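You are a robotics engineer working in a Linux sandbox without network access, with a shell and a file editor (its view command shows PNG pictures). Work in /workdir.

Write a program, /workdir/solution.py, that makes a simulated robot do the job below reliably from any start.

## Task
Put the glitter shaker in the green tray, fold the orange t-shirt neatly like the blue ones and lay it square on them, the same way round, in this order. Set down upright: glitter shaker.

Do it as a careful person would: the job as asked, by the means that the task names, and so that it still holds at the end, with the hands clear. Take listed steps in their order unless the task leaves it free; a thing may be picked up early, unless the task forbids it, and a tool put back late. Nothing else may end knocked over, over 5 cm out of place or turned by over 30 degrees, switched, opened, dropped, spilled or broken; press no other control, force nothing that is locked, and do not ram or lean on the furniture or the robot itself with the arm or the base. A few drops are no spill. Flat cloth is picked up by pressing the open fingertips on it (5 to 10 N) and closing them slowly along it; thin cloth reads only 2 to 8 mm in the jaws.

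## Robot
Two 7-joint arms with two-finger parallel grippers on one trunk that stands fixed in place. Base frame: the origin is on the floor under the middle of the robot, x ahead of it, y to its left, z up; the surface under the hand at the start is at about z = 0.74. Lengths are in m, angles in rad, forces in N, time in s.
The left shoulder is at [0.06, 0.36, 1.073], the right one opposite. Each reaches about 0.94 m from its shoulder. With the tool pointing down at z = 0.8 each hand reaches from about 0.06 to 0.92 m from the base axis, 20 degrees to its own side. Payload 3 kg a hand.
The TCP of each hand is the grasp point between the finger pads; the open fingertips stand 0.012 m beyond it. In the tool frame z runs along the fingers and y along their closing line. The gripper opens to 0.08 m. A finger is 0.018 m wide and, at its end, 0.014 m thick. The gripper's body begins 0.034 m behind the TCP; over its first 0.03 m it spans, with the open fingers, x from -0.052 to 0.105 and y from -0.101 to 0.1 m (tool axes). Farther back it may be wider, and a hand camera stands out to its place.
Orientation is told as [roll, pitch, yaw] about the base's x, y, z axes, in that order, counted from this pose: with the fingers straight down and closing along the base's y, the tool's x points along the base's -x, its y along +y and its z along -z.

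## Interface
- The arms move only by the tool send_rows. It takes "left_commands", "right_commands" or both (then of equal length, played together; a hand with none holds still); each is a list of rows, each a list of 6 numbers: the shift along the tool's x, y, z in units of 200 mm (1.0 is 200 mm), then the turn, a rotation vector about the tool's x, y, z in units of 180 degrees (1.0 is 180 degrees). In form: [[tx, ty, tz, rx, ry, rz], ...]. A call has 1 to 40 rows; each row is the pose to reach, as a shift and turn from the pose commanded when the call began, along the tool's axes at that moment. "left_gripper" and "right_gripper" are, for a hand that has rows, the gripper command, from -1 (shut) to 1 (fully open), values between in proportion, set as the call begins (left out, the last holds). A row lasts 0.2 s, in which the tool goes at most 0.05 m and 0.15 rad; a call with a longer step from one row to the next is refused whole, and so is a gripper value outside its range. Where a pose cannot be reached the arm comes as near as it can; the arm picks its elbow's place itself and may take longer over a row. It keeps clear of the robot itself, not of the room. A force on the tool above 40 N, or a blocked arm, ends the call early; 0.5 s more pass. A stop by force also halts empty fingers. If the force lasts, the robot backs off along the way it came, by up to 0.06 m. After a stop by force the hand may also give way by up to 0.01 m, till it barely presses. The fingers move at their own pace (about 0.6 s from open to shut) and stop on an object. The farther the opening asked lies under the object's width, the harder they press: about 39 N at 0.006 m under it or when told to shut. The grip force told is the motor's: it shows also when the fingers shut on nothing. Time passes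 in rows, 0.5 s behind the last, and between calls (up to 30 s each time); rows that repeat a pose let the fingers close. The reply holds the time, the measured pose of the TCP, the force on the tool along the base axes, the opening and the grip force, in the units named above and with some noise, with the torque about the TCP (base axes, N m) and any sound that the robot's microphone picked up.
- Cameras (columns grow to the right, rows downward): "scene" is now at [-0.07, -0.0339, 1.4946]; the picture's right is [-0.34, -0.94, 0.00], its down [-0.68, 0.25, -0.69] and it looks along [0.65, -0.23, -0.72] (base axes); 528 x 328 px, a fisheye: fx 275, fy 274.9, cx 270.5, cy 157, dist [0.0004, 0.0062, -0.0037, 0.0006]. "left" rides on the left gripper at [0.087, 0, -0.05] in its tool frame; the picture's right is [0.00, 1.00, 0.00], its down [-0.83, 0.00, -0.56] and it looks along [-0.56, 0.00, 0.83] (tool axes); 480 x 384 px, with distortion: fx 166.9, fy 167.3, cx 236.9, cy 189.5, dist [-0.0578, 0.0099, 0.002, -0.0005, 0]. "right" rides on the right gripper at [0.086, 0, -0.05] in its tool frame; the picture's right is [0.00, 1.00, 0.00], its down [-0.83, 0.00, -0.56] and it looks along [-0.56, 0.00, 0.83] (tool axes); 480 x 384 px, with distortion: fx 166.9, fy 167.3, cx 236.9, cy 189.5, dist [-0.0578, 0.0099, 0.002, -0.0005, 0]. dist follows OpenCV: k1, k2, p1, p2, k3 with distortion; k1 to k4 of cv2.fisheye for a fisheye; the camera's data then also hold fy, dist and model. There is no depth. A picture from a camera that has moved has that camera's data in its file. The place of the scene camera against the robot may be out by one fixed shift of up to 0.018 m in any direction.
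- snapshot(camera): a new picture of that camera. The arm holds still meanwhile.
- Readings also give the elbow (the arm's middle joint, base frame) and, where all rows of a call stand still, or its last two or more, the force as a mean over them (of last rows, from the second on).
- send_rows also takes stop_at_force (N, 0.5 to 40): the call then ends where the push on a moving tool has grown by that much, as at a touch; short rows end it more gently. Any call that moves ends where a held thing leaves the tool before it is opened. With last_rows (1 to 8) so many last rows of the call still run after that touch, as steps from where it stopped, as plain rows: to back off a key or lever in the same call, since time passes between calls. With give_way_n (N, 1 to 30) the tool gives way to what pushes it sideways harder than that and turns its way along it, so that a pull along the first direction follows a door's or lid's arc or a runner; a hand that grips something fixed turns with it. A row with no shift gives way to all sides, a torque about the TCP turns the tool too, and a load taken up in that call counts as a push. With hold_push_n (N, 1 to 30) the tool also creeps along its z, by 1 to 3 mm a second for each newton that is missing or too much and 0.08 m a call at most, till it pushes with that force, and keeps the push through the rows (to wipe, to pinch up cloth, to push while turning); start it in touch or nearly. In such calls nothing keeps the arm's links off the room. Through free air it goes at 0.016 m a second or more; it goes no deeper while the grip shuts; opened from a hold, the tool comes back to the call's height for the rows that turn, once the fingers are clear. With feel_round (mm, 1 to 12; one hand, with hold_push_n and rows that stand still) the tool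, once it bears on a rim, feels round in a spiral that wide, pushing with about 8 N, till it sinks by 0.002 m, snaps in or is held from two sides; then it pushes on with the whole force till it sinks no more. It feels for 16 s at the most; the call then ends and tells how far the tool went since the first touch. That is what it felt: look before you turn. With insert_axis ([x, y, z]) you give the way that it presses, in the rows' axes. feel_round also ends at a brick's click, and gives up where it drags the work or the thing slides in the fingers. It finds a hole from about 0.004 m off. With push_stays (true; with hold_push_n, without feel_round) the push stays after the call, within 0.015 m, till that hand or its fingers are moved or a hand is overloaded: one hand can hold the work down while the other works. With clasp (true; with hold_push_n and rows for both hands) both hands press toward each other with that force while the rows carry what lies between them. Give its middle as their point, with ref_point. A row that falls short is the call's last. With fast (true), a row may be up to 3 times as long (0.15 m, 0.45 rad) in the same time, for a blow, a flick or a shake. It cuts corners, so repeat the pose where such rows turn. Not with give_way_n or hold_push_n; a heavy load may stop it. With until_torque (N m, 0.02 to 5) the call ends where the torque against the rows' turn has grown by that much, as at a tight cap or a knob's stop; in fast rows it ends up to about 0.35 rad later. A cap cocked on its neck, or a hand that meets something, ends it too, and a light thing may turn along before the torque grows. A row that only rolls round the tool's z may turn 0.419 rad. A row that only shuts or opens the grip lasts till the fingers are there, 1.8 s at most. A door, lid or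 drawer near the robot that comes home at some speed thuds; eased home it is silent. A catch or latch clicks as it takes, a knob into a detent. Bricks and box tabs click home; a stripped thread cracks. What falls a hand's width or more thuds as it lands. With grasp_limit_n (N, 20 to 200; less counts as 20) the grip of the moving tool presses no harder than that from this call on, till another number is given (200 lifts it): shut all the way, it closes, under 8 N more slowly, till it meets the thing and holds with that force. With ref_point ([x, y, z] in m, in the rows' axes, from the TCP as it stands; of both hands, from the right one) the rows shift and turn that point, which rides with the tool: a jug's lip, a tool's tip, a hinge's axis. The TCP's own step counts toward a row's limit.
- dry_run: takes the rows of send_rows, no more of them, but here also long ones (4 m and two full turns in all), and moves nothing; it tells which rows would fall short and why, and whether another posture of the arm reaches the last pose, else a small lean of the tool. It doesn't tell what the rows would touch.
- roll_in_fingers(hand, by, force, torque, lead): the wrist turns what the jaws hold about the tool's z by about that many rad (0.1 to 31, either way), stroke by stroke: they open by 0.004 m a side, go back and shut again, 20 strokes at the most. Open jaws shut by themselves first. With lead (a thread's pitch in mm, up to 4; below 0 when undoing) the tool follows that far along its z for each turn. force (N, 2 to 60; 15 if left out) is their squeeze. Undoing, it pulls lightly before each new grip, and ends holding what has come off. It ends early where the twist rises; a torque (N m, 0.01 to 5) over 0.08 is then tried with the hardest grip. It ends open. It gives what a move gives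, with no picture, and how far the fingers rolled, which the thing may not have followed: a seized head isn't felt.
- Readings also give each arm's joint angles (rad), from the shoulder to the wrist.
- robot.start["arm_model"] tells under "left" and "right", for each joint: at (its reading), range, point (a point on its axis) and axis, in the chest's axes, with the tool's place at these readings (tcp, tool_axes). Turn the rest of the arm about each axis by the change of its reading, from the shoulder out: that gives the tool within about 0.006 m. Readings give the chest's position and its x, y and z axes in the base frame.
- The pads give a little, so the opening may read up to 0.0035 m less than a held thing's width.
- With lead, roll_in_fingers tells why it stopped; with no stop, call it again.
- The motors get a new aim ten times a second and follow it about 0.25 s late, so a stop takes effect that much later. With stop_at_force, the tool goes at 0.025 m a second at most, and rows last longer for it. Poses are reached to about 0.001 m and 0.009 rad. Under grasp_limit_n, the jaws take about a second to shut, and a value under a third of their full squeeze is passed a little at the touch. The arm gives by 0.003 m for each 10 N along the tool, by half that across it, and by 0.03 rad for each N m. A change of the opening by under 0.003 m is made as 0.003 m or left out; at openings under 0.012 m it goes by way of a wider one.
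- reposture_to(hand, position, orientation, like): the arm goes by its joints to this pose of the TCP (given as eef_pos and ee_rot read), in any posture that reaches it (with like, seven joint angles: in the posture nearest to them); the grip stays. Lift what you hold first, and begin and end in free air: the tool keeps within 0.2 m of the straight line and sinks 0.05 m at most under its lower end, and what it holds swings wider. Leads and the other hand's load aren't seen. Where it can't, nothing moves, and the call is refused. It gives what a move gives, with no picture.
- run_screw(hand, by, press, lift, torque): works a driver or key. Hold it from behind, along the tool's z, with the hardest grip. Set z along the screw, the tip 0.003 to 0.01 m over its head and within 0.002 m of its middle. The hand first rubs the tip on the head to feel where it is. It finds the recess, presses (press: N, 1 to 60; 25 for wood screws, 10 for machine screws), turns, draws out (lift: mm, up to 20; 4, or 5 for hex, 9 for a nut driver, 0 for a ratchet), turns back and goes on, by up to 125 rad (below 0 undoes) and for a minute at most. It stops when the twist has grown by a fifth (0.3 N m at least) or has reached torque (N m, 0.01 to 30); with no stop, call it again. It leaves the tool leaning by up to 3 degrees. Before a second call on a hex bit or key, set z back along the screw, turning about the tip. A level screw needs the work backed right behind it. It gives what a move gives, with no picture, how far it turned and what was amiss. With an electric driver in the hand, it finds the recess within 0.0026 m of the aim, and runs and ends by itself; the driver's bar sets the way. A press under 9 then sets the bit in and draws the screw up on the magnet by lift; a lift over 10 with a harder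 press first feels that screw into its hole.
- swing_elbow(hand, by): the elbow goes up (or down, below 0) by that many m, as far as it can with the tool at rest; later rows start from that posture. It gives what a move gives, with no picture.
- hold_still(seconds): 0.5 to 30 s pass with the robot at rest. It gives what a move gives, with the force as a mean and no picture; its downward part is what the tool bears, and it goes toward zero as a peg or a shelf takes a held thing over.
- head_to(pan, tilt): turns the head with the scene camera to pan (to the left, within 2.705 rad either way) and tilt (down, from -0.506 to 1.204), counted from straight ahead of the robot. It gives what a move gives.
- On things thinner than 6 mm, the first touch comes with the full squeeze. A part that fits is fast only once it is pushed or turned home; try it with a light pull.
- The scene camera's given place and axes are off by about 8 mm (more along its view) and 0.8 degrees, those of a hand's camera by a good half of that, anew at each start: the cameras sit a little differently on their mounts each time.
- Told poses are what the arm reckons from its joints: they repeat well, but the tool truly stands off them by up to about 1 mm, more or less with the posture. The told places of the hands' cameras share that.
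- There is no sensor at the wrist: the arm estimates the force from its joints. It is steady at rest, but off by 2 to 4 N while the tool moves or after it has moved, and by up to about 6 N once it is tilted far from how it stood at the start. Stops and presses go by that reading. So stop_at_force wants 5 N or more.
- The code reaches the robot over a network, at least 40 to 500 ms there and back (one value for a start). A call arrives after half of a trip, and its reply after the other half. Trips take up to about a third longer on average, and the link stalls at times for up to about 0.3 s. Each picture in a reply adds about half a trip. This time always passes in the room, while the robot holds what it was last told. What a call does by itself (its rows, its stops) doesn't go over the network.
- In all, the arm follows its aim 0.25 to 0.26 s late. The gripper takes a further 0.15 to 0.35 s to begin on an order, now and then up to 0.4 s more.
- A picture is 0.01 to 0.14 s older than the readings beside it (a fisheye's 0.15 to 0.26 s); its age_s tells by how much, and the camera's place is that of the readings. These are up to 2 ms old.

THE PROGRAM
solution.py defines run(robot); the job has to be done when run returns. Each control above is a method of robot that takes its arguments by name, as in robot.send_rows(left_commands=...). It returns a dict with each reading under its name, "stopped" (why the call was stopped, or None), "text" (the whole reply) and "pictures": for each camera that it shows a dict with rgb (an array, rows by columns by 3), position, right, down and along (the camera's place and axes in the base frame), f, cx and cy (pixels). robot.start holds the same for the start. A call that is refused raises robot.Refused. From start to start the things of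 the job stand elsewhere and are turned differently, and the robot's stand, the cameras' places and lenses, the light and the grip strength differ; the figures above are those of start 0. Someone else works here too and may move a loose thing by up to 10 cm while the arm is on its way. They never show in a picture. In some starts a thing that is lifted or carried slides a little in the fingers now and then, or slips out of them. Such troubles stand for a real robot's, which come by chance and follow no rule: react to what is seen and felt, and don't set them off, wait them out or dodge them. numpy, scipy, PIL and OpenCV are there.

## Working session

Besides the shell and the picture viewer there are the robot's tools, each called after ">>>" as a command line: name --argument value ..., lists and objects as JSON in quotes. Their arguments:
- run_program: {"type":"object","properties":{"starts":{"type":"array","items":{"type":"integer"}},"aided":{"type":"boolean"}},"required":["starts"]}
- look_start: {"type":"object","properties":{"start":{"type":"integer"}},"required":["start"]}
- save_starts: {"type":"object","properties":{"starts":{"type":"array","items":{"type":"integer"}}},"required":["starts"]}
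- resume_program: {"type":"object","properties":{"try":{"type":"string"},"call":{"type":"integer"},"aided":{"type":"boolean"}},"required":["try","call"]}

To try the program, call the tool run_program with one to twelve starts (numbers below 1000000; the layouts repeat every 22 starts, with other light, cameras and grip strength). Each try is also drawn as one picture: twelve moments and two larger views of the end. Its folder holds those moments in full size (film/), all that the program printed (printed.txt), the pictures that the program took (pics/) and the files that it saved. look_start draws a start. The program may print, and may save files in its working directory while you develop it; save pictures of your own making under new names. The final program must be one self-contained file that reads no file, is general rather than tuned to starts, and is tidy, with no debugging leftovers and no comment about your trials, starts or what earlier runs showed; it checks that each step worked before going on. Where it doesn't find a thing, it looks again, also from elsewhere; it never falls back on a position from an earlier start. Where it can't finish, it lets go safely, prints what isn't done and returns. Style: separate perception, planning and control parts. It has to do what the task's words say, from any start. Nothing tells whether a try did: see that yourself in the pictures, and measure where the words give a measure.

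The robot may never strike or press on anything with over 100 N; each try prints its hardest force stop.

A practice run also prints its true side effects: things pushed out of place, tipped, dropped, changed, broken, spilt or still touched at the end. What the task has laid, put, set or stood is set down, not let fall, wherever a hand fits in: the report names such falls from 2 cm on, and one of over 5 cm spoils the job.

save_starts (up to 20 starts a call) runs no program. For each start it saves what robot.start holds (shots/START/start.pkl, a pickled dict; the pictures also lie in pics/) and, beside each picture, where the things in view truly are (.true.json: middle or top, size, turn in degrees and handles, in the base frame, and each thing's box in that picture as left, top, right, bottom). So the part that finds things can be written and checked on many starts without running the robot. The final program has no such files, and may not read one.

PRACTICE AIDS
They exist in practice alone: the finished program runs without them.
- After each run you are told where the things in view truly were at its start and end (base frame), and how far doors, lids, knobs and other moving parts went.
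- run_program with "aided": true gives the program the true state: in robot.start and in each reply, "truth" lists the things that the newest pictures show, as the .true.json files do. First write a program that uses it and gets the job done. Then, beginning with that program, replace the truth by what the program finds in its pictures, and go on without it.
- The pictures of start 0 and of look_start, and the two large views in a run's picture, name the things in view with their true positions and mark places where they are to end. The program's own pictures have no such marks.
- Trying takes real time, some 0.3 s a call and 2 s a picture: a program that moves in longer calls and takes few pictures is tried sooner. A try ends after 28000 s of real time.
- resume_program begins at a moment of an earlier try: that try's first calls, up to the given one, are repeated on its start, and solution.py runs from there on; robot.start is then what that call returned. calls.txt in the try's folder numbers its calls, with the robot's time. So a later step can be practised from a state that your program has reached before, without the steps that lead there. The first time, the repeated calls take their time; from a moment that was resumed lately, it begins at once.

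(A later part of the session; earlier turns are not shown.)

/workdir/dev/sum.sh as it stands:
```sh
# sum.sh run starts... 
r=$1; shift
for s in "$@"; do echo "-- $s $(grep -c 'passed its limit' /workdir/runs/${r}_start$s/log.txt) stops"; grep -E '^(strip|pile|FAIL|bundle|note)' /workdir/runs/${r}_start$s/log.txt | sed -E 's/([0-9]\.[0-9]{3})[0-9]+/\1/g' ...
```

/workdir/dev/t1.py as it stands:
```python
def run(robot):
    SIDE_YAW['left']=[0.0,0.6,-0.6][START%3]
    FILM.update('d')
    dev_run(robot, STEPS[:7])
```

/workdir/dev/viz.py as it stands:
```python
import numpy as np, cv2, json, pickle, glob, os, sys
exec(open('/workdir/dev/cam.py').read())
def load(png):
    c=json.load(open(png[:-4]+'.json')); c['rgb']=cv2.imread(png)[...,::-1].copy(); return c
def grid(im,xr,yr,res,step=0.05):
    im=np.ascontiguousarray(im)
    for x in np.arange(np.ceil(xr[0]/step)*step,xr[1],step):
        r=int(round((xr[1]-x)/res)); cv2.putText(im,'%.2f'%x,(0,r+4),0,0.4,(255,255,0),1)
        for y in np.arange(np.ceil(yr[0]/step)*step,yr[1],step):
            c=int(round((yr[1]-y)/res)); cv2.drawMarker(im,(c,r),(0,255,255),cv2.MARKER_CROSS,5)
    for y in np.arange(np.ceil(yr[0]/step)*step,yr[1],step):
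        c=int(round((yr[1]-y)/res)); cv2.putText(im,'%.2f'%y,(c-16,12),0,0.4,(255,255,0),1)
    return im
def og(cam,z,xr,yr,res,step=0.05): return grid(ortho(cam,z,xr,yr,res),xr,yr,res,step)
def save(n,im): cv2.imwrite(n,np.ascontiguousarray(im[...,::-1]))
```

```bash
cd /workdir; bash dev/sum.sh 044 0 3 9 1 4 10 2 5 14; python3 dev/multi.py 044 0,3,9,1,4,10,2,5,14 e0l,f0l 0.746 0.48 0.92 -0.33 0.29 0.0023 6
```

```text
-- 0 0 stops
strip [0.647 0.230] -88.792 0.235
strip [0.598 0.207 ] -45.371 0.247
pile [ 0.716 -0.494] -2.451 goal [ 0.644 -0.311] 17.223 is [ 0.663 -0.305] 22.142
-- 3 0 stops
strip [0.662 0.241] -96.940 0.202
strip [0.590 0.178] -43.152 0.202
pile [ 0.805 -0.463] -4.075 goal [ 0.685   -0.269] 18.301 is [ 0.743 -0.253] 12.860
pile [ 0.805 -0.463] -4.075 goal [ 0.625 -0.178] 18.537 is [ 0.639 -0.163] 12.986
-- 9 0 stops
strip [0.651 0.161] -95.135 0.208
strip [0.636 0.057 ] -41.725 0.216
pile [ 0.766 -0.550] 26.922 goal [ 0.647 -0.312] 17.340 is [ 0.664 -0.310] 10.851
pile [ 0.766 -0.550] 26.922 goal [ 0.634  -0.294] 5.046 is [ 0.657 -0.292] 9.911
-- 1 0 stops
strip [0.630 0.245] -88.973 0.184
strip [0.581 0.239] -40.592 0.186
pile [ 0.696 -0.366] 6.296 goal [ 0.662 -0.290] 17.195 is [ 0.672 -0.287] 20.757
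-- 4 0 stops
FAIL c Trouble('a move ended early: out of reach')
-- 10 0 stops
strip [0.663 0.184] -95.622 0.205
strip [0.589  0.083] -42.054 0.210
pile [ 0.798 -0.514] 1.765 goal [ 0.647 -0.317] 18.960 is [ 0.707 -0.293] -6.266
pile [ 0.798 -0.514] 1.765 goal [ 0.623 -0.226] -38.218 is [ 0.697 -0.268] -21.438
pile [ 0.798 -0.514] 1.765 goal [ 0.563 -0.139] 23.540 is [ 0.659 -0.063] -25.077
-- 2 0 stops
strip [0.632 0.252] -93.456 0.173
strip [0.585 0.241] -40.971 0.175
pile [ 0.714 -0.384] 7.281 goal [ 0.661 -0.292] 17.203 is [ 0.681 -0.285] 21.589
-- 5 3 stops
FAIL e Trouble('a move ended early: stopped in row 4 (left hand): the force on the tool passed its limit at 40 N (the readings are from afte
-- 14 0 stops
strip [0.651 0.221] -91.786 0.169
strip [0.636 0.121] -40.912 0.170
pile [ 0.779 -0.506] 0.084 goal [ 0.678 -0.273] 17.262 is [ 0.713 -0.269] 21.103
```

View /workdir/tmp/b.png

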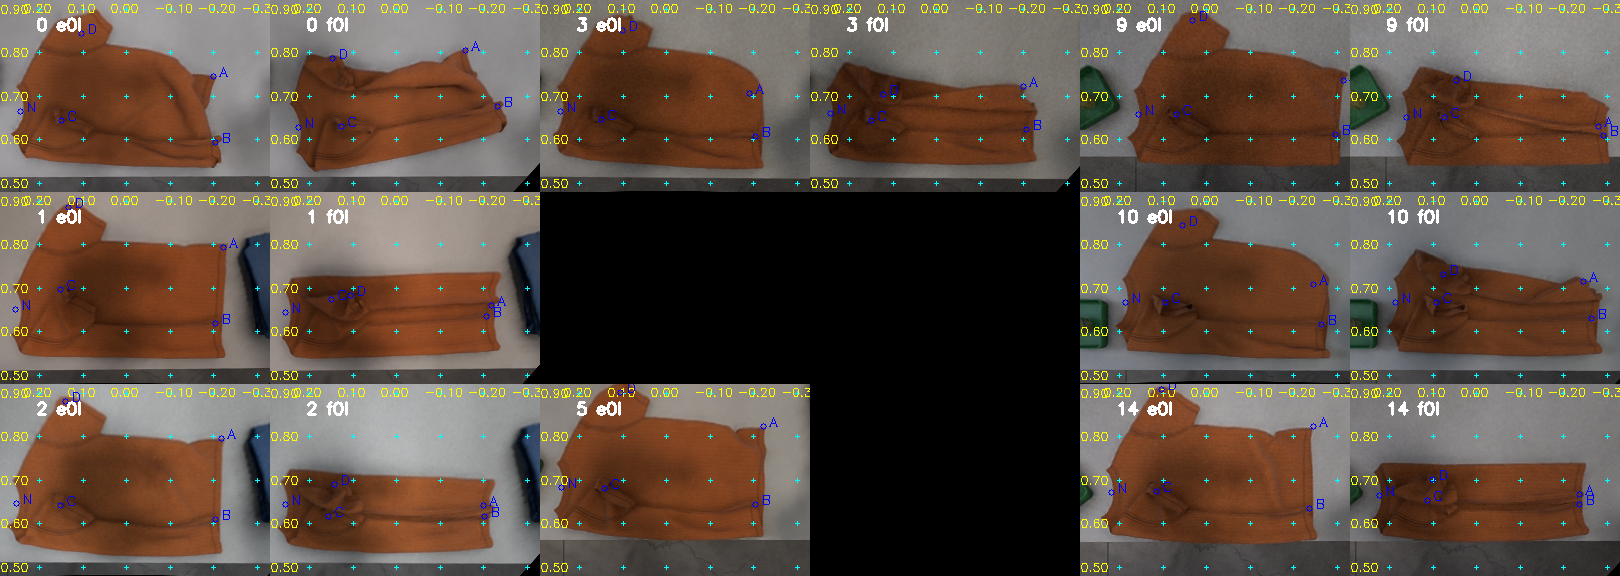

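```bash
cd /workdir; wc -l src/* dev/t1.py; cat src/a_geom.py; cat src/c_plan.py
```

```text
  124 src/a_geom.py
  215 src/b_see.py
  287 src/c_plan.py
  150 src/d_ctrl.py
  254 src/e_job.py
   70 src/z_dev.py
    4 dev/t1.py
 1104 total
"""Put the glitter shaker in the green tray, then fold the orange t-shirt onto the blue ones.

The shirt is shaken out by its sleeves and laid face down across the table, both sides are
folded in, and the strip is lifted by its shoulders and folded in half as it is laid on the pile.
The pile is slid within reach of both hands for that and slid back afterwards.
"""
import cv2
import numpy as np
from scipy.optimize import least_squares
from scipy.spatial.transform import Rotation

HANDS = ("left", "right")
QUARTER = np.pi / 2
TABLE = 0.74
SHAKER_HEIGHT, SHAKER_RADIUS = 0.052, 0.019
TRAY_RIM, TRAY_WIDE = TABLE + 0.025, 0.11
PILE_TOP, PILE_LONG, PILE_WIDE = TABLE + 0.041, 0.232, 0.21
SHIRT_LONG, SLEEVE_OUT = 0.467, 0.26
STRIP_WIDE = 0.195


class Trouble(Exception):
    """A step did not work."""


# ---------------------------------------------------------------- geometry

def at(point, z):
    return np.array([point[0], point[1], z], float)


def way(angle):
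    return np.array([np.cos(angle), np.sin(angle)])


def bearing(vector):
    return float(np.arctan2(vector[1], vector[0]))


def length(vector):
    return float(np.linalg.norm(vector))


def wrap(angle):
    return (angle + np.pi) % (2 * np.pi) - np.pi


class Frame:
    """A place and a heading on the table: u runs along the heading, v to its left."""

    def __init__(self, origin, angle):
        self.origin, self.angle = np.array(origin[:2], float), float(angle)
        self.axes = np.array([way(angle), way(angle + QUARTER)])

    def point(self, u, v=0.0):
        return self.origin + u * self.axes[0] + v * self.axes[1]

    def world(self, points):
        return self.origin + np.asarray(points, float) @ self.axes

    def local(self, points):
        return (np.asarray(points, float) - self.origin) @ self.axes.T

    def moved(self, u=0.0, v=0.0, turn=0.0):
        return Frame(self.point(u, v), self.angle + turn)


def resample(polygon, spacing=0.002):
    closed = np.vstack([polygon, polygon[:1]])
    run = np.r_[0, np.cumsum(np.linalg.norm(np.diff(closed, axis=0), axis=1))]
    marks = np.arange(0, run[-1], spacing)
    return np.stack([np.interp(marks, run, closed[:, k]) for k in (0, 1)], 1)


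def box(frame, long, wide):
    return resample(frame.world(np.array([[1, 1], [-1, 1], [-1, -1], [1, -1]]) * [long / 2, wide / 2]), 0.01)


def area(polygon):
    return cv2.contourArea(polygon.astype(np.float32))


def middle(polygon):
    m = cv2.moments((polygon * 1000).astype(np.float32))
    return np.array([m["m10"], m["m01"]]) / m["m00"] / 1000


def main_axis(polygon, near):
    """The direction in which a shape is longest, the way round that lies closer to near."""
    m = cv2.moments((polygon * 1000).astype(np.float32))
    angle = 0.5 * np.arctan2(2 * m["mu11"], m["mu20"] - m["mu02"])
    return near + wrap(2 * (angle - near)) / 2


def gap(point, polygon):
    """Distance from a point to a shape, below zero inside it."""
    return -cv2.pointPolygonTest(polygon.astype(np.float32), (float(point[0]), float(point[1])), True)


def tip(polygon, angle, depth=0.003):
    """The point of a shape that lies farthest in a direction."""
    out = polygon @ way(angle)
    return polygon[out > out.max() - depth].mean(0)


def fit_line(x, y, tolerance):
    """Slope and offset of the line that most of the points follow."""
    fit = least_squares(lambda p: p[0] * x + p[1] - y, [0.0, np.median(y)], loss="cauchy", f_scale=tolerance)
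    return fit.x


# Tool axes with the fingers straight down and closing along the base's y.
DOWN = np.diag([-1.0, 1.0, -1.0])


def attitude(yaw, lean=(0.0, 0.0)):
    """Fingers down, turned by yaw, then leant so that their tips point along the level vector lean."""
    turn = Rotation.from_rotvec([lean[1], -lean[0], 0.0]) * Rotation.from_rotvec([0.0, 0.0, yaw])
    return turn.as_matrix() @ DOWN


def tool_axes(reading, hand):
    return Rotation.from_euler("xyz", reading[hand + "_ee_rot"]).as_matrix() @ DOWN


# ---------------------------------------------------------------- planning

SHOULDER = {"left": np.array([0.06, 0.36, 1.073]), "right": np.array([0.06, -0.36, 1.073])}
WRIST_REACH, WRIST_BACK, WRIST_OFFSET = 0.705, 0.207, 0.088
UPRIGHT_REACH = 0.79
OPEN = 0.08
SHAKER_GRIP = 0.026
CLEAR = TABLE + 0.13

# Places on the flat shirt: u from the hem toward the neck, v toward the side that is folded first.
SLEEVE_SPAN = 0.47
SIDE_HOLD = {"left": np.array([0.355, 0.232]), "right": np.array([0.012, 0.163])}
SIDE_YAW = {"left": 0.0, "right": QUARTER}
LAY_SLANT = (0.75, 0.25, 0.3)
SLOW = 0.007
FOLD_SHORT = {"left": 0.022, "right": 0.0}
FOLD_ARC = 0.7
STRIP_HEADING, TURN_PRESS = -0.70, 0.26
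SHOULDERS_APART, SHOULDER_PINCH = 0.155, 0.022
PILE_DRAG, PUSH_OPENING = 0.016, 0.06


class Pose:
    """A place of the TCP with a yaw and a lean; without a lean, the least that reaches is taken."""

    def __init__(self, place, yaw, lean=None):
        self.place, self.yaw = np.array(place, float), float(yaw)
        self.lean = None if lean is None else np.array(lean, float)

    def shifted(self, level=(0.0, 0.0), up=0.0):
        return Pose(self.place + at(level, up), self.yaw, self.lean)


def reach(hand, point):
    return length(np.asarray(point)[:2] - SHOULDER[hand][:2])


def lean_for(hand, place, toward=None, given=(0.0, 0.0)):
    """The least lean, on top of a given one and toward a bearing or else away from the shoulder, to get to a place."""
    toward = way(bearing(place - SHOULDER[hand]) if toward is None else toward)
    leans = given + np.outer(np.arange(0.0, 1.2, 0.005), toward)
    angles = np.linalg.norm(leans, axis=1)
    axes = np.c_[leans * np.sinc(angles / np.pi)[:, None], -np.cos(angles)]
    wrists = place - WRIST_BACK * axes - SHOULDER[hand]
    along = (wrists * axes).sum(1)
    stretch = np.hypot(along, np.linalg.norm(wrists - along[:, None] * axes, axis=1) - WRIST_OFFSET)
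    return leans[np.argmax(stretch <= max(WRIST_REACH, stretch.min()))]


def touching(hand, point, yaw, opening, lean=None, floor=TABLE):
    """The pose in which both open fingertips press on cloth; a lean keeps them level with each other."""
    if lean is None:
        place = at(point, floor + 0.014)
        outward = yaw if np.cos(yaw - bearing(place - SHOULDER[hand])) > 0 else yaw + np.pi
        lean = lean_for(hand, place, outward)
    up = attitude(yaw, lean)[2]
    below = 0.009 * abs(up[0]) + (opening / 2 + 0.014) * abs(up[1]) - 0.012 * up[2]
    return Pose(at(point, floor + 0.001 + below), yaw, lean)


def lean_over(point, yaw, shaker):
    """The lean that lifts the camera side of a hand on the table above the shaker, if that stands under it."""
    out, beside = Frame(point, yaw + np.pi).local(shaker)
    if not 0.0 < out < 0.14 or abs(beside) > 0.135:
        return None
    return -way(yaw) * min(np.arctan2(0.018, out - SHAKER_RADIUS), 0.45)


def look_pose(hand, point, height, yaw=0.0, ahead=0.0):
    """The pose that has the hand's camera over a point, or short of it by ahead."""
    return Pose(at(point + (0.087 - ahead) * way(yaw), height), yaw)


def clearance(points, obstacles):
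    return min([gap(point, shape) for point in points for shape in obstacles] + [1.0])


def shaker_grasp(hand, foot, obstacles, tilt):
    """The grasp from above whose open fingers keep farthest from the other things."""
    outward = bearing(at(foot, 0.0) - SHOULDER[hand])
    inward = -1.0 if hand == "left" else 1.0
    tilt = max(tilt, length(lean_for(hand, at(foot, TABLE + SHAKER_GRIP))))
    yaws = outward + np.arange(-0.5, 0.51, 0.25) if tilt else inward * np.arange(-0.5, 2.1, 0.25)

    def merit(yaw):
        fingers = [foot + side * 0.047 * way(yaw + QUARTER) for side in (-1, 1)]
        return min(clearance(fingers, obstacles), 0.03) - 0.003 * abs(yaw)

    yaw = max(yaws, key=merit)
    return Pose(at(foot, TABLE + SHAKER_GRIP), yaw, tilt * way(yaw))


def handover_spot(edge, obstacles, start):
    """A free place on the table that both hands reach upright."""
    spots = [np.array([x, y]) for x in np.arange(edge + 0.04, 0.8, 0.01) for y in np.arange(-0.3, 0.3, 0.01)]
    spots = [spot for spot in spots if max(reach(hand, spot) for hand in HANDS) < UPRIGHT_REACH]
    return max(spots, key=lambda spot: min(clearance([spot], obstacles), spot[0] - edge, 0.07)
               - 0.02 * length(spot - start))


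def sleeve_pinch(hand, outline, angle, tray, shaker):
    """The pinch on the sleeve that ends the heap on this hand's side; angle runs from right to left."""
    if hand == "right":
        point = Frame(tip(outline, angle + np.pi, 0.008), angle).point(0.019, 0.002)
        return touching(hand, point, angle, 0.052, lean_for(hand, at(point, TABLE + 0.014), angle + np.pi))
    end = Frame(tip(outline, angle), angle)
    for depth in np.arange(0.005, 0.04, 0.002):
        if clearance([end.point(-depth, v) for v in (-0.029, 0.005, 0.039)], [box(tray, TRAY_WIDE, TRAY_WIDE)]) > 0.014:
            break
    point = end.point(-depth, 0.005)
    return touching(hand, point, angle - np.pi, 0.04, lean_over(point, angle - np.pi, shaker))


def abreast(x, y, z, apart, **more):
    """Both hands side by side, cameras outward."""
    return dict(left=Pose([x, y + apart / 2, z], -QUARTER), right=Pose([x, y - apart / 2, z], QUARTER), **more)


def shake_out(y, edge):
    """From the heap up until the shirt hangs by its sleeves, then onto the table over its edge, hem last."""
    return [abreast(0.68, y, TABLE + 0.43, SLEEVE_SPAN),
            abreast(edge - 0.04, y, TABLE + 0.43, SLEEVE_SPAN, step=0.035, hold=2),
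            abreast(edge - 0.04, y, TABLE + 0.35, SLEEVE_SPAN, step=0.03),
            abreast(edge + 0.08, y, TABLE + 0.33, SLEEVE_SPAN),
            abreast(0.86, y, TABLE + 0.15 + (edge - 0.56), SLEEVE_SPAN)]


def hem_pinch(outline):
    """The pinch on the left corner of a hem that lies toward the robot."""
    corner = tip(outline, 0.75 * np.pi)
    hem = outline[(outline[:, 1] < corner[1] - 0.03) & (outline[:, 1] > corner[1] - 0.2)
                  & (outline[:, 0] < corner[0] + 0.05)]
    angle = -np.arctan(fit_line(hem[:, 1], hem[:, 0], 0.003)[0]) if len(hem) > 20 else 0.0
    return touching("right", Frame(corner, angle).point(0.013, -0.013), angle, 0.04)


def folding_place(edge, tray):
    """Where the flat shirt is to lie: collar toward the tray, the far sleeve within the left hand's reach."""
    neck = min(box(tray, TRAY_WIDE, TRAY_WIDE)[:, 1].min() - 0.025, 0.26)
    sleeve_y = neck - SHIRT_LONG + 0.34
    sleeve_x = SHOULDER["left"][0] + np.sqrt(0.855**2 - (SHOULDER["left"][1] - sleeve_y)**2) + 0.035
    return Frame([min(edge + 0.02 + STRIP_WIDE / 2, sleeve_x - SLEEVE_OUT), neck - SHIRT_LONG], QUARTER)


def side_held(shirt, slant, landed, slack=0.0, **more):
    """Hands on one sleeve and hem corner, with the shirt lying flat up to a slanted line and hanging from there."""
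    rise = np.array([-np.sin(slant), np.cos(slant)])
    poses = {}
    for hand, held in SIDE_HOLD.items():
        height = (held - [SHIRT_LONG / 2, landed]) @ rise
        poses[hand] = Pose(at(shirt.world(held - rise * height), TABLE + 0.005 + height + slack), SIDE_YAW[hand])
    return dict(poses, **more)


def fold_over(shirt, held, crease, yaws):
    """Arcs that take held places of the shirt over a crease that runs along it."""
    stages = []
    for angle in (0.7, 1.3, 1.9, 2.4, 2.9):
        stage = {}
        for hand, (u, v) in held.items():
            radius = v - crease - np.sign(crease) * FOLD_SHORT[hand] / 2
            height = max(0.005 + FOLD_ARC * abs(radius) * np.sin(angle), 0.028)
            stage[hand] = Pose(at(shirt.point(u, v - radius + radius * np.cos(angle)), TABLE + height), yaws[hand])
        stages.append(stage)
    return stages


def side_hang(y, slant, z, **more):
    """The shirt hanging by one sleeve and hem corner, with its hem end raised by slant."""
    span = SIDE_HOLD["left"] - SIDE_HOLD["right"]
    apart, lower = length(span) * way(bearing(span) - slant)
    return dict(left=Pose([0.72, y, TABLE + z], SIDE_YAW["left"]),
                right=Pose([0.72, y - apart, TABLE + z - lower], SIDE_YAW["right"]), **more)


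def lay_sideways(shirt):
    """From the first lay up into a hang that lets the collar fall open, then down across the table and over a crease."""
    y = shirt.point(SIDE_HOLD["left"][0] + 0.04)[1]
    rise = [dict(left=Pose([0.82, y, TABLE + 0.24], -1.3), right=Pose([0.57, y - 0.17, TABLE + 0.21], 0.5)),
            dict(left=Pose([0.76, y, TABLE + 0.41], -0.6), right=Pose([0.62, y - 0.29, TABLE + 0.38], 1.1)),
            side_hang(y, LAY_SLANT[0], 0.50, hold=6)]
    level = [side_hang(y, (LAY_SLANT[0] + LAY_SLANT[1]) / 2, 0.52, step=SLOW), side_hang(y, LAY_SLANT[1], 0.53, step=SLOW)]
    flat = {hand: Pose(at(shirt.world(held), TABLE + 0.03), SIDE_YAW[hand]) for hand, held in SIDE_HOLD.items()}
    lay = [side_held(shirt, LAY_SLANT[1], -0.245, 0.05, step=0.02, hold=2), side_held(shirt, LAY_SLANT[1], -0.21, 0.025),
           side_held(shirt, LAY_SLANT[2], -0.10), side_held(shirt, LAY_SLANT[2], -0.03),
           side_held(shirt, LAY_SLANT[2] / 2, 0.05), side_held(shirt, 0.0, 0.105), dict(flat, step=0.03)]
    taut = dict(SIDE_HOLD, left=SIDE_HOLD["left"] + [0.012, 0.0])
    return rise, level, lay, fold_over(shirt, taut, STRIP_WIDE / 2, SIDE_YAW)



def far_side_holds(shirt, outline):
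    """Where the far sleeve and the far side by the hem are pinched, on the shirt and as poses."""
    points = shirt.local(outline)
    side = long_side(points, -1, 0.02, 0.1) @ [0.03, 1.0]
    held = {"left": tip(points, -QUARTER) + [-0.012, 0.035], "right": np.array([0.025, side + 0.012])}
    yaws = {"left": bearing(at(shirt.world(held["left"]), 0.0) - SHOULDER["left"]), "right": shirt.angle}
    return held, {hand: touching(hand, shirt.world(held[hand]), yaws[hand], 0.036) for hand in HANDS}


def shoulder_holds(frame, u, z, splay=0.2):
    """Both hands side by side across a frame, cameras outward and wrists apart."""
    poses = {}
    for hand, side in zip(HANDS, (1, -1)):
        place = at(frame.point(u, side * SHOULDERS_APART / 2), z)
        poses[hand] = Pose(place, frame.angle - side * QUARTER, lean_for(hand, place, given=-side * splay * frame.axes[1]))
    return poses


def turning_presses(strip, shaker):
    """Fingertips on the collar end and on the middle of the strip, to slide it round."""
    neck = strip.point(0.045)
    return {"left": touching("left", neck, strip.angle, 0.05, lean_over(neck, strip.angle, shaker)),
            "right": touching("right", strip.point(TURN_PRESS), strip.angle + QUARTER, 0.06)}


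def strip_stop(strip, edge, shaker):
    """Where the strip is slid to: hem away from the pile, and room for both hands at its shoulders."""
    stop = Frame([edge + 0.078, strip.origin[1]], STRIP_HEADING)
    for _ in range(40):
        along, out = stop.local(shaker) - [SHOULDER_PINCH, SHOULDERS_APART / 2]
        if reach("right", stop.point(TURN_PRESS)) < 0.845 and max(-along, out) > 0.13:
            break
        stop = Frame(stop.origin - [0.0, 0.005], stop.angle)
    return stop


def between(start, goal, share):
    return Frame(start.origin + share * (goal.origin - start.origin), start.angle + share * (goal.angle - start.angle))


def push_twist(start, goal):
    """The steady motion that takes the pile to a goal, in its own frame, and where along its side that is pushed."""
    turn = goal.angle - start.angle
    shift = start.moved(turn=turn / 2).local(goal.origin) / np.sinc(turn / (2 * np.pi))
    side = -np.sign(shift[1])
    return shift, turn, side, (PILE_DRAG * turn + side * PILE_WIDE / 2 * shift[0]) / shift[1]


def pile_stop(pile, strip, edge):
    """The nearest place to push the pile to, beside the strip, at which the left hand reaches over it."""
    def faults(guess):
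        stop = Frame(guess, guess[2])
        corners = box(stop, PILE_LONG, PILE_WIDE)
        shift, turn, _, offset = push_twist(pile, stop)
        over = [reach("left", stop.point(0.075, SHOULDERS_APART / 2)) - 0.855,
                strip.local(corners)[:, 1].max() + STRIP_WIDE / 2 + 0.02,
                (edge - corners[:, 0].min()) / 4, (stop.angle - 0.3) / 4,
                (abs(shift[0]) - 0.35 * abs(shift[1])) / 2, (abs(offset) - 0.06) / 2]
        return np.r_[np.maximum(over, 0.0), 0.05 * shift, 0.005 * turn]
    best = least_squares(faults, [0.69, -0.23, 0.25], x_scale=[1, 1, 5]).x
    return Frame(best, best[2])


def push_path(start, goal, tilt):
    """Poses of the open right hand at the pile's side: above, down beside it, along the push, and off again."""
    shift, turn, side, offset = push_twist(start, goal)
    offset = np.clip(offset, -0.065, 0.065)
    while reach("right", start.point(offset, side * (PILE_WIDE / 2 + 0.045))) > 0.82 and offset > -0.06:
        offset -= 0.005

    def hand(share, off=0.0, up=0.0):
        chord = Frame(start.origin, start.angle + share * turn / 2)
        pile = Frame(chord.world(share * shift * np.sinc(share * turn / (2 * np.pi))), start.angle + share * turn)
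        point = pile.point(offset, side * (PILE_WIDE / 2 + 0.012 + off))
        lean = lean_for("right", at(point, TABLE + 0.024), given=-side * tilt * pile.axes[1])
        lowest = max(0.004, 0.009 - 0.03 * abs(lean @ pile.axes[0]))
        return {"right": touching("right", point, pile.angle + QUARTER, PUSH_OPENING, lean, TABLE + lowest + up)}
    return ([hand(0.0, 0.03, 0.11), hand(0.0, 0.03, 0.05)], hand(0.0, 0.03),
            [hand(share) for share in np.linspace(0, 1, 9)], [hand(1.0, 0.025), hand(1.0, 0.03, 0.11)])


def lift_strip(strip, pile):
    """From the shoulder pinch up into a hang, and over the pile."""
    rise = [shoulder_holds(strip, SHOULDER_PINCH + u, TABLE + z) for u, z in ((0.0, 0.08), (0.06, 0.24), (0.13, 0.40))]
    turned = Frame(strip.point(0.17), (strip.angle + pile.angle) / 2)
    return rise + [shoulder_holds(turned, 0.0, PILE_TOP + 0.47), dict(shoulder_holds(pile, 0.048, PILE_TOP + 0.47), hold=3)]


def lay_in_half(pile):
    """The hem half is laid toward the robot, then the collar half back over it."""
    def over(u, z, **more):
        return dict(shoulder_holds(pile, u, PILE_TOP + z), **more)
    hem_half = [over(0.068, 0.45, hold=2), over(0.048, 0.42), over(-0.032, 0.37), over(-0.152, 0.26), over(-0.182, 0.225)]
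    collar_half = [over(-0.132, 0.215), over(-0.052, 0.18), over(0.018, 0.12), over(0.053, 0.06), over(0.058, 0.035)]
    return hem_half, collar_half
```

```bash
cd /workdir; cat src/e_job.py; cat src/z_dev.py dev/t1.py
```

```text
# ---------------------------------------------------------------- the job

PARKED = {"left": Pose([0.58, 0.40, 1.02], 0.0), "right": Pose([0.62, -0.44, 1.02], 0.0)}


def posts(hand, *places, z=1.03):
    return [(hand, Pose([x, y, z], 0.0)) for x, y in places]


class Job:
    def __init__(self, robot):
        self.arms = Arms(robot)
        self.eyes = Eyes(robot, self.arms)
        self.edge = self.tray = self.shaker = self.shirt = self.strip = self.pile = self.pile_home = None
        self.obstacles = []

    def survey(self):
        self.arms.move(PARKED, grip={hand: OPEN for hand in HANDS})
        views = [self.eyes.view(hand) for hand in HANDS]
        line = table_edge(views)
        if line is None:
            line = self.eyes.search("the table's edge", lambda view: table_edge([view]),
                                    posts("left", (0.52, 0.3), (0.45, 0.2)))
        self.edge = line[1]
        self.tray = find_tray(views[0]) or self.see_tray()
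        self.obstacles = [outline for view in views for name in ("orange", "blue")
                          for outline, _ in view.shapes(name, TABLE + 0.012, 0.004)]

    def see_tray(self):
        return self.eyes.search("the tray", find_tray,
                                [("left", None)] + posts("left", (0.66, 0.35), (0.74, 0.45), (0.6, 0.15)))

    def see_shaker(self):
        places = [("right", None)] + posts("right", (0.55, -0.3), (0.7, -0.1), (0.72, -0.5), (0.55, -0.1))
        places += [("right", PARKED["right"])] + posts("left", (0.55, 0.1), (0.7, 0.3), (0.55, 0.4))
        return self.eyes.search("the shaker", lambda view: find_shaker(view, self.edge), places)

    def take_shaker(self, hand, foot, tilt):
        """Grasps the shaker; returns None, or where it stands if it was not there or not caught."""
        grasp = shaker_grasp(hand, foot, self.obstacles, tilt)
        self.arms.move({hand: grasp.shifted(up=0.13)}, {hand: grasp.shifted(up=0.083)}, grip={hand: OPEN})
        seen = find_shaker(self.eyes.view(hand), self.edge)
        if seen is None:
            self.arms.move(self.arms.raised(0.1, [hand]), PARKED)
            return self.see_shaker()
        if length(seen - foot) > 0.015:
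            return seen
        if not self.arms.attempt({hand: grasp.shifted(seen - foot, 0.05)}, {hand: grasp.shifted(seen - foot)}, step=0.02):
            self.arms.grip({hand: 0.0}, grasp_limit_n=25)
            if self.holds_shaker(hand):
                return None
        self.arms.grip({hand: OPEN}, grasp_limit_n=200)
        self.arms.move(self.arms.raised(0.12, [hand]), PARKED)
        return self.see_shaker()

    def holds_shaker(self, hand):
        return abs(self.arms.width(hand) - 2 * SHAKER_RADIUS) < 0.007

    def set_shaker(self, hand, spot, floor):
        """Carries the shaker to a spot and stands it there; returns whether it stayed in the fingers."""
        held = self.arms.pose[hand]
        tilt = length(held.lean)
        yaw = bearing(at(spot, 0.0) - SHOULDER[hand]) if tilt else 0.0
        above = Pose(at(spot, held.place[2] + 0.065), yaw, tilt * way(yaw))
        kept = not self.arms.attempt(self.arms.raised(0.065, [hand]), {hand: above}) and self.holds_shaker(hand)
        if kept and floor > TABLE:
            tray = self.glimpse_tray(hand)
            if tray is not None:
                above = above.shifted(tray.origin - spot)
        if kept:
            down = above.shifted(up=floor - TABLE - 0.065)
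            self.arms.attempt({hand: above}, {hand: down.shifted(up=0.03)})
            self.arms.attempt({hand: down.shifted(up=-0.004)}, step=0.004, stop_at_force=5)
            kept = self.holds_shaker(hand)
        self.arms.grip({hand: 0.058}, grasp_limit_n=200)
        self.arms.move(self.arms.raised(0.03, [hand]), self.arms.raised(0.11, [hand]), step=0.03)
        return kept

    def glimpse_tray(self, hand):
        return None

    def place_shaker(self):
        foot = self.see_shaker()
        for _ in range(8):
            tilt = length(lean_for("left", at(self.tray.origin, CLEAR)))
            hand = "left" if reach("left", foot) < UPRIGHT_REACH + 0.005 else "right"
            self.arms.move({other: PARKED[other] for other in HANDS if other != hand})
            if hand == "left":
                self.tray = self.see_tray()
            elsewhere = self.take_shaker(hand, foot, tilt if hand == "left" else 0.0)
            if elsewhere is not None:
                foot = elsewhere
                continue
            spot = self.tray.origin if hand == "left" else handover_spot(self.edge, self.obstacles, foot)
            self.set_shaker(hand, spot, TABLE + (0.004 if hand == "left" else 0.0))
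            if hand == "right":
                foot = spot
                continue
            self.arms.move({"left": look_pose("left", spot, 0.97, ahead=0.15)}, grip={"left": OPEN})
            self.tray = self.see_tray()
            foot = find_shaker(self.eyes.view("left"), self.edge, TRAY_RIM - 0.015)
            if foot is None:
                foot = self.see_shaker()
            if np.abs(self.tray.local(foot)).max() < 0.04:
                self.shaker = foot
                return
        raise Trouble("the shaker is not in the tray")

    def see_shirt(self, hand, places, z=TABLE + 0.006):
        def whole_shirt(view):
            outline, whole = find_shirt(view, z)
            return outline if whole else None
        return self.eyes.search("the whole shirt", whole_shirt, posts(hand, *places, z=1.05))

    def take_sleeves(self):
        heights = {"left": TABLE + 0.017, "right": TABLE + 0.008}
        for _ in range(4):
            heap = self.see_shirt("left", [(0.64, 0.08), (0.7, 0.0), (0.56, 0.1), (0.7, 0.2)], TABLE + 0.012)
            angle = main_axis(heap, QUARTER) - 0.05
            poses = {hand: sleeve_pinch(hand, heap, angle, self.tray, self.shaker) for hand in HANDS}
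            self.arms.move({hand: look_pose(hand, pose.place[:2], 0.91, pose.yaw) for hand, pose in poses.items()},
                           grip={"left": 0.04, "right": 0.052})
            ends = {hand: find_shirt(self.eyes.view(hand), heights[hand])[0] for hand in HANDS}
            if any(end is None for end in ends.values()):
                continue
            closer = {hand: sleeve_pinch(hand, ends[hand], angle, self.tray, self.shaker) for hand in HANDS}
            if all(length(closer[hand].place - poses[hand].place) < 0.03 for hand in HANDS):
                self.arms.move({hand: pose.shifted(up=0.08) for hand, pose in closer.items()})
                if not self.arms.pinch(closer):
                    return
                self.arms.let_go(HANDS)
            self.arms.move({"right": PARKED["right"]})
        raise Trouble("cannot get hold of the sleeves")

    def spread_shirt(self):
        arms = self.arms
        self.take_sleeves()
        self.shirt = folding_place(self.edge, self.tray)
        y = self.shirt.point(SHIRT_LONG - 0.25)[1]
        arms.carry(arms.raised(0.08), *shake_out(y, self.edge))
        arms.carry({"right": Pose([0.86, y - 0.21, PILE_TOP + 0.02], QUARTER)})
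        arms.let_go(["right"])
        for _ in range(3):
            arms.move({"right": Pose([self.edge + 0.07, y + 0.09, 0.93], 0.0)}, grip={"right": 0.04})
            outline = find_shirt(self.eyes.view("right"), TABLE + 0.003)[0]
            if outline is None:
                break
            pose = hem_pinch(outline)
            arms.move({"right": pose.shifted(up=0.05)})
            if not arms.pinch({"right": pose}):
                return
            arms.let_go(["right"])
        raise Trouble("cannot get hold of the hem")

    def fold_near_side(self):
        rise, level, lay, fold = lay_sideways(self.shirt)
        self.arms.carry(*rise, step=0.045)
        self.arms.carry(*level)
        self.arms.carry(*lay[:2])
        self.arms.carry(*lay[2:])
        self.arms.carry(*fold, step=0.03)
        self.arms.let_go(HANDS)


    def fold_far_side(self):
        arms = self.arms
        y = self.shirt.point(SHIRT_LONG / 2)[1]
        for _ in range(3):
            arms.move({"right": Pose([0.66, y - 0.35, 0.95], QUARTER / 2)})
            outline = self.see_shirt("left", [(0.67, y), (0.62, y + 0.05), (0.72, y)])
            self.shirt = fit_half_folded(outline, self.shirt)
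            held, poses = far_side_holds(self.shirt, outline)
            arms.move({"left": poses["left"].shifted(up=0.12)}, {hand: poses[hand].shifted(up=0.06) for hand in HANDS},
                      grip={hand: 0.036 for hand in HANDS})
            if not arms.pinch(poses):
                yaws = {hand: poses[hand].yaw for hand in HANDS}
                arms.carry(*fold_over(self.shirt, held, -STRIP_WIDE / 2, yaws), step=0.03)
                arms.let_go(HANDS)
                self.strip = self.shirt.moved(SHIRT_LONG, 0.0, -np.pi)
                return
            arms.let_go(HANDS)
        raise Trouble("cannot get hold of the far side")

    def see_strip(self):
        x, y = self.strip.point(0.15)
        self.arms.move({"right": Pose([0.64, y - 0.45, 0.97], QUARTER / 2)})
        self.arms.move({"left": Pose([x, y, 1.05], 0.0)})
        outline = find_shirt(self.eyes.view("left"), TABLE + 0.01)[0]
        self.strip, wide = fit_strip(outline, self.strip)
        print("strip", self.strip.origin, np.degrees(self.strip.angle), wide)

    def turn_strip(self):
        arms = self.arms
        self.see_strip()
        stop = strip_stop(self.strip, self.edge, self.shaker)
        path = [turning_presses(between(self.strip, stop, share), self.shaker) for share in np.linspace(0, 1, 11)]
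        arms.move({"left": path[0]["left"].shifted(up=0.12)}, {hand: path[0][hand].shifted(up=0.06) for hand in HANDS},
                  grip={"left": 0.05, "right": 0.06})
        arms.press(path[0])
        trim = {hand: arms.pose[hand].place[2] - path[0][hand].place[2] for hand in HANDS}
        arms.move(*[{hand: poses[hand].shifted(up=trim[hand]) for hand in HANDS} for poses in path[1:]], step=0.03)
        arms.move(arms.raised(0.08))
        self.strip = stop
        self.see_strip()

    def see_pile(self, near=(0.75, -0.46)):
        x, y = near
        return self.eyes.search("the pile", find_pile, posts("right", (x - 0.07, y), (x - 0.14, y + 0.08), (x, y - 0.08)))

    def push_pile(self, goal, tilt):
        above, beside, along, away = push_path(self.pile, goal, tilt)
        self.arms.move(*above, grip={"right": PUSH_OPENING})
        if self.arms.attempt(beside, step=0.01, stop_at_force=8) or self.arms.attempt(*along, step=0.025):
            back = 0.02 * way(bearing(self.arms.pose["right"].place[:2] - goal.origin))
            away = [self.arms.raised(0.0, ["right"], back), self.arms.raised(0.11, ["right"], back)]
        else:
            self.pile = goal
        self.arms.move(*away)

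    def fetch_pile(self):
        self.arms.move({"left": PARKED["left"]})
        self.pile = self.pile_home = self.see_pile()
        for _ in range(4):
            goal = pile_stop(self.pile, self.strip, self.edge)
            self.push_pile(goal, 0.0)
            self.pile = self.see_pile(self.pile.origin)
            print("pile", self.pile_home.origin, np.degrees(self.pile_home.angle), "goal", goal.origin, np.degrees(goal.angle), "is", self.pile.origin, np.degrees(self.pile.angle))
            if reach("left", self.pile.point(0.075, SHOULDERS_APART / 2)) < 0.875:
                return
        raise Trouble("cannot bring the pile within reach")

    def take_shoulders(self):
        arms = self.arms
        for _ in range(3):
            self.see_strip()
            poses = shoulder_holds(self.strip, SHOULDER_PINCH, TABLE + 0.015)
            arms.move({"left": poses["left"].shifted(up=0.13)}, {hand: poses[hand].shifted(up=0.09) for hand in HANDS},
                      grip={hand: 0.055 for hand in HANDS})
            if not arms.pinch(poses):
                return
            arms.let_go(HANDS)
        raise Trouble("cannot get hold of the shoulders")

    def lay_on_pile(self):
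        arms = self.arms
        hem_half, collar_half = lay_in_half(self.pile)
        arms.carry(*lift_strip(self.strip, self.pile))
        arms.carry(*hem_half, step=0.03)
        arms.carry(*collar_half, step=0.03)
        arms.let_go(HANDS, 0.025 * self.pile.axes[0])

    def return_pile(self):
        self.push_pile(self.pile_home, 0.45)

# ================= development harness
import os, pickle, time, traceback
START = int(os.path.basename(os.getcwd()).split('start')[-1]) if 'start' in os.path.basename(os.getcwd()) else -1
FILM = set(); import sys; _out = sys.stdout
PICS = {}; TAG = ['x', 0]; T0 = time.time()
def brief(truth):
    out = []
    for t in truth or []:
        n = t['name']
        if n == 'orange t-shirt': out.append('shirt ABCD %s N %s' % (t['own_corners'], t['neck']))
        elif n in ('glitter shaker', 'small tray', 'folded blue t-shirt'): out.append('%s %s %s %s' % (n[:7], t['centre'], t['yaw'], t.get('tilt')))
    return ' | '.join(out)
class Spy:
    def __init__(s, robot): s.r = robot; s.start = robot.start; s.Refused = robot.Refused; s.calls = 0
    def __getattr__(s, k): return getattr(s.r, k)
    def send_rows(s, **kw):
        r = s.r.send_rows(**kw); s.calls += 1
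        hs = [h for h in HANDS if h + '_commands' in kw]
        print('  %d t%.0f n%d' % (s.calls, r['clock'], len(kw[hs[0] + '_commands'])), *['%s%s F%s w%s' % (h[0], r[h + '_eef_pos'], r[h + '_contact_force'], r[h + '_grip_width']) for h in hs])
        for l in r['text'].split('\n'):
            if l and not l.startswith(('stops so far', 'left_', 'right_', 'chest', 'head', 'clock', 'left joints', 'right joints', 'truth')): print('  >>', l[:260])
        if TAG[0] in FILM and len(kw[hs[0] + '_commands']) > 6: s.snapshot('scene')
        return r
    def snapshot(s, camera):
        r = s.r.snapshot(camera=camera); s.calls += 1
        name = '%s%d%s' % (TAG[0], TAG[1], camera[0]); TAG[1] += 1
        p = dict(r['pictures'][camera]); p['things'] = r.get('truth'); PICS[name] = p; p['name'] = name; s.last = p
        for t in r.get('truth') or []:
            if t['name'] == 'orange t-shirt': p['truth'] = t
        print('  %d PIC' % s.calls, name, brief(r.get('truth')))
        return r
_view = Eyes.view
def view(self, hand):
    v = _view(self, hand); p = self.robot.last; p['told'] = p['position']; p['position'] = v.eye; p['shift'] = v.shift
    return v
Eyes.view = view
def state(job):
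    d = {k: (('F', v.origin, v.angle) if isinstance(v, Frame) else v) for k, v in job.__dict__.items() if k not in ('arms', 'eyes')}
    return dict(job=d, shifts=job.eyes.shifts, pose={h: (p.place, p.yaw, p.lean) for h, p in job.arms.pose.items()})
def restore(job, st):
    for k, v in st['job'].items(): setattr(job, k, Frame(v[1], v[2]) if isinstance(v, tuple) and len(v) == 3 and isinstance(v[0], str) else v)
    job.eyes.shifts = st['shifts']; job.arms.pose = {h: Pose(*p) for h, p in st['pose'].items()}
def dev_run(robot, steps, st=None):
    spy = Spy(robot); robot.start.setdefault('pictures', {}); job = Job(spy); states = {}
    sys.stdout = open('log.txt', 'w', buffering=1); verdict = 'DONE'
    if st: restore(job, st)
    else: robot.head_to(pan=0.0, tilt=0.7); spy.calls += 1
    try:
        for tag, step in steps:
            TAG[:] = [tag, 0]; print('== %s call %d real %.0f' % (tag, spy.calls, time.time() - T0))
            states[tag] = dict(state(job), call=spy.calls)
            getattr(job, step)() if isinstance(step, str) else step(job)
        states['end'] = dict(state(job), call=spy.calls)
        print('DONE real %.0f' % (time.time() - T0))
    except Exception as e:
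        print('FAIL', tag, repr(e)); traceback.print_exc(file=sys.stdout); verdict = 'FAIL %s %r' % (tag, e)
    pickle.dump(PICS, open('pics.pkl', 'wb')); pickle.dump(states, open('states.pkl', 'wb'))
    sys.stdout = _out; print(verdict[:160])
def overview(job):
    y = job.shirt.origin[1]
    job.arms.move(dict(left=Pose([0.66, y + 0.35, 1.04], 0.0), right=Pose([0.66, y + 0.04, 1.04], 0.0)))
    job.eyes.view('left'); job.eyes.view('right')
def top_view(job):
    x, y = job.pile.origin
    job.arms.move(dict(left=PARKED['left']), dict(right=Pose([x - 0.02, y, 1.02], 0.0)), grip={'right': OPEN})
    job.eyes.view('right')
    for t in job.arms.robot.last['things'] or []:
        if 'shirt' in t['name']: print('TRUTH', {k: v for k, v in t.items() if k != 'box'})
STEPS = [('a','survey'),('b','place_shaker'),('c','spread_shirt'),('d','fold_near_side'),('e','fold_far_side'),('f','turn_strip'),('g','fetch_pile'),('h','take_shoulders'),('i','lay_on_pile'),('j',top_view),('k','return_pile'),('l',top_view)]
def run(robot):
    SIDE_YAW['left']=[0.0,0.6,-0.6][START%3]
    FILM.update('d')
    dev_run(robot, STEPS[:7])
```

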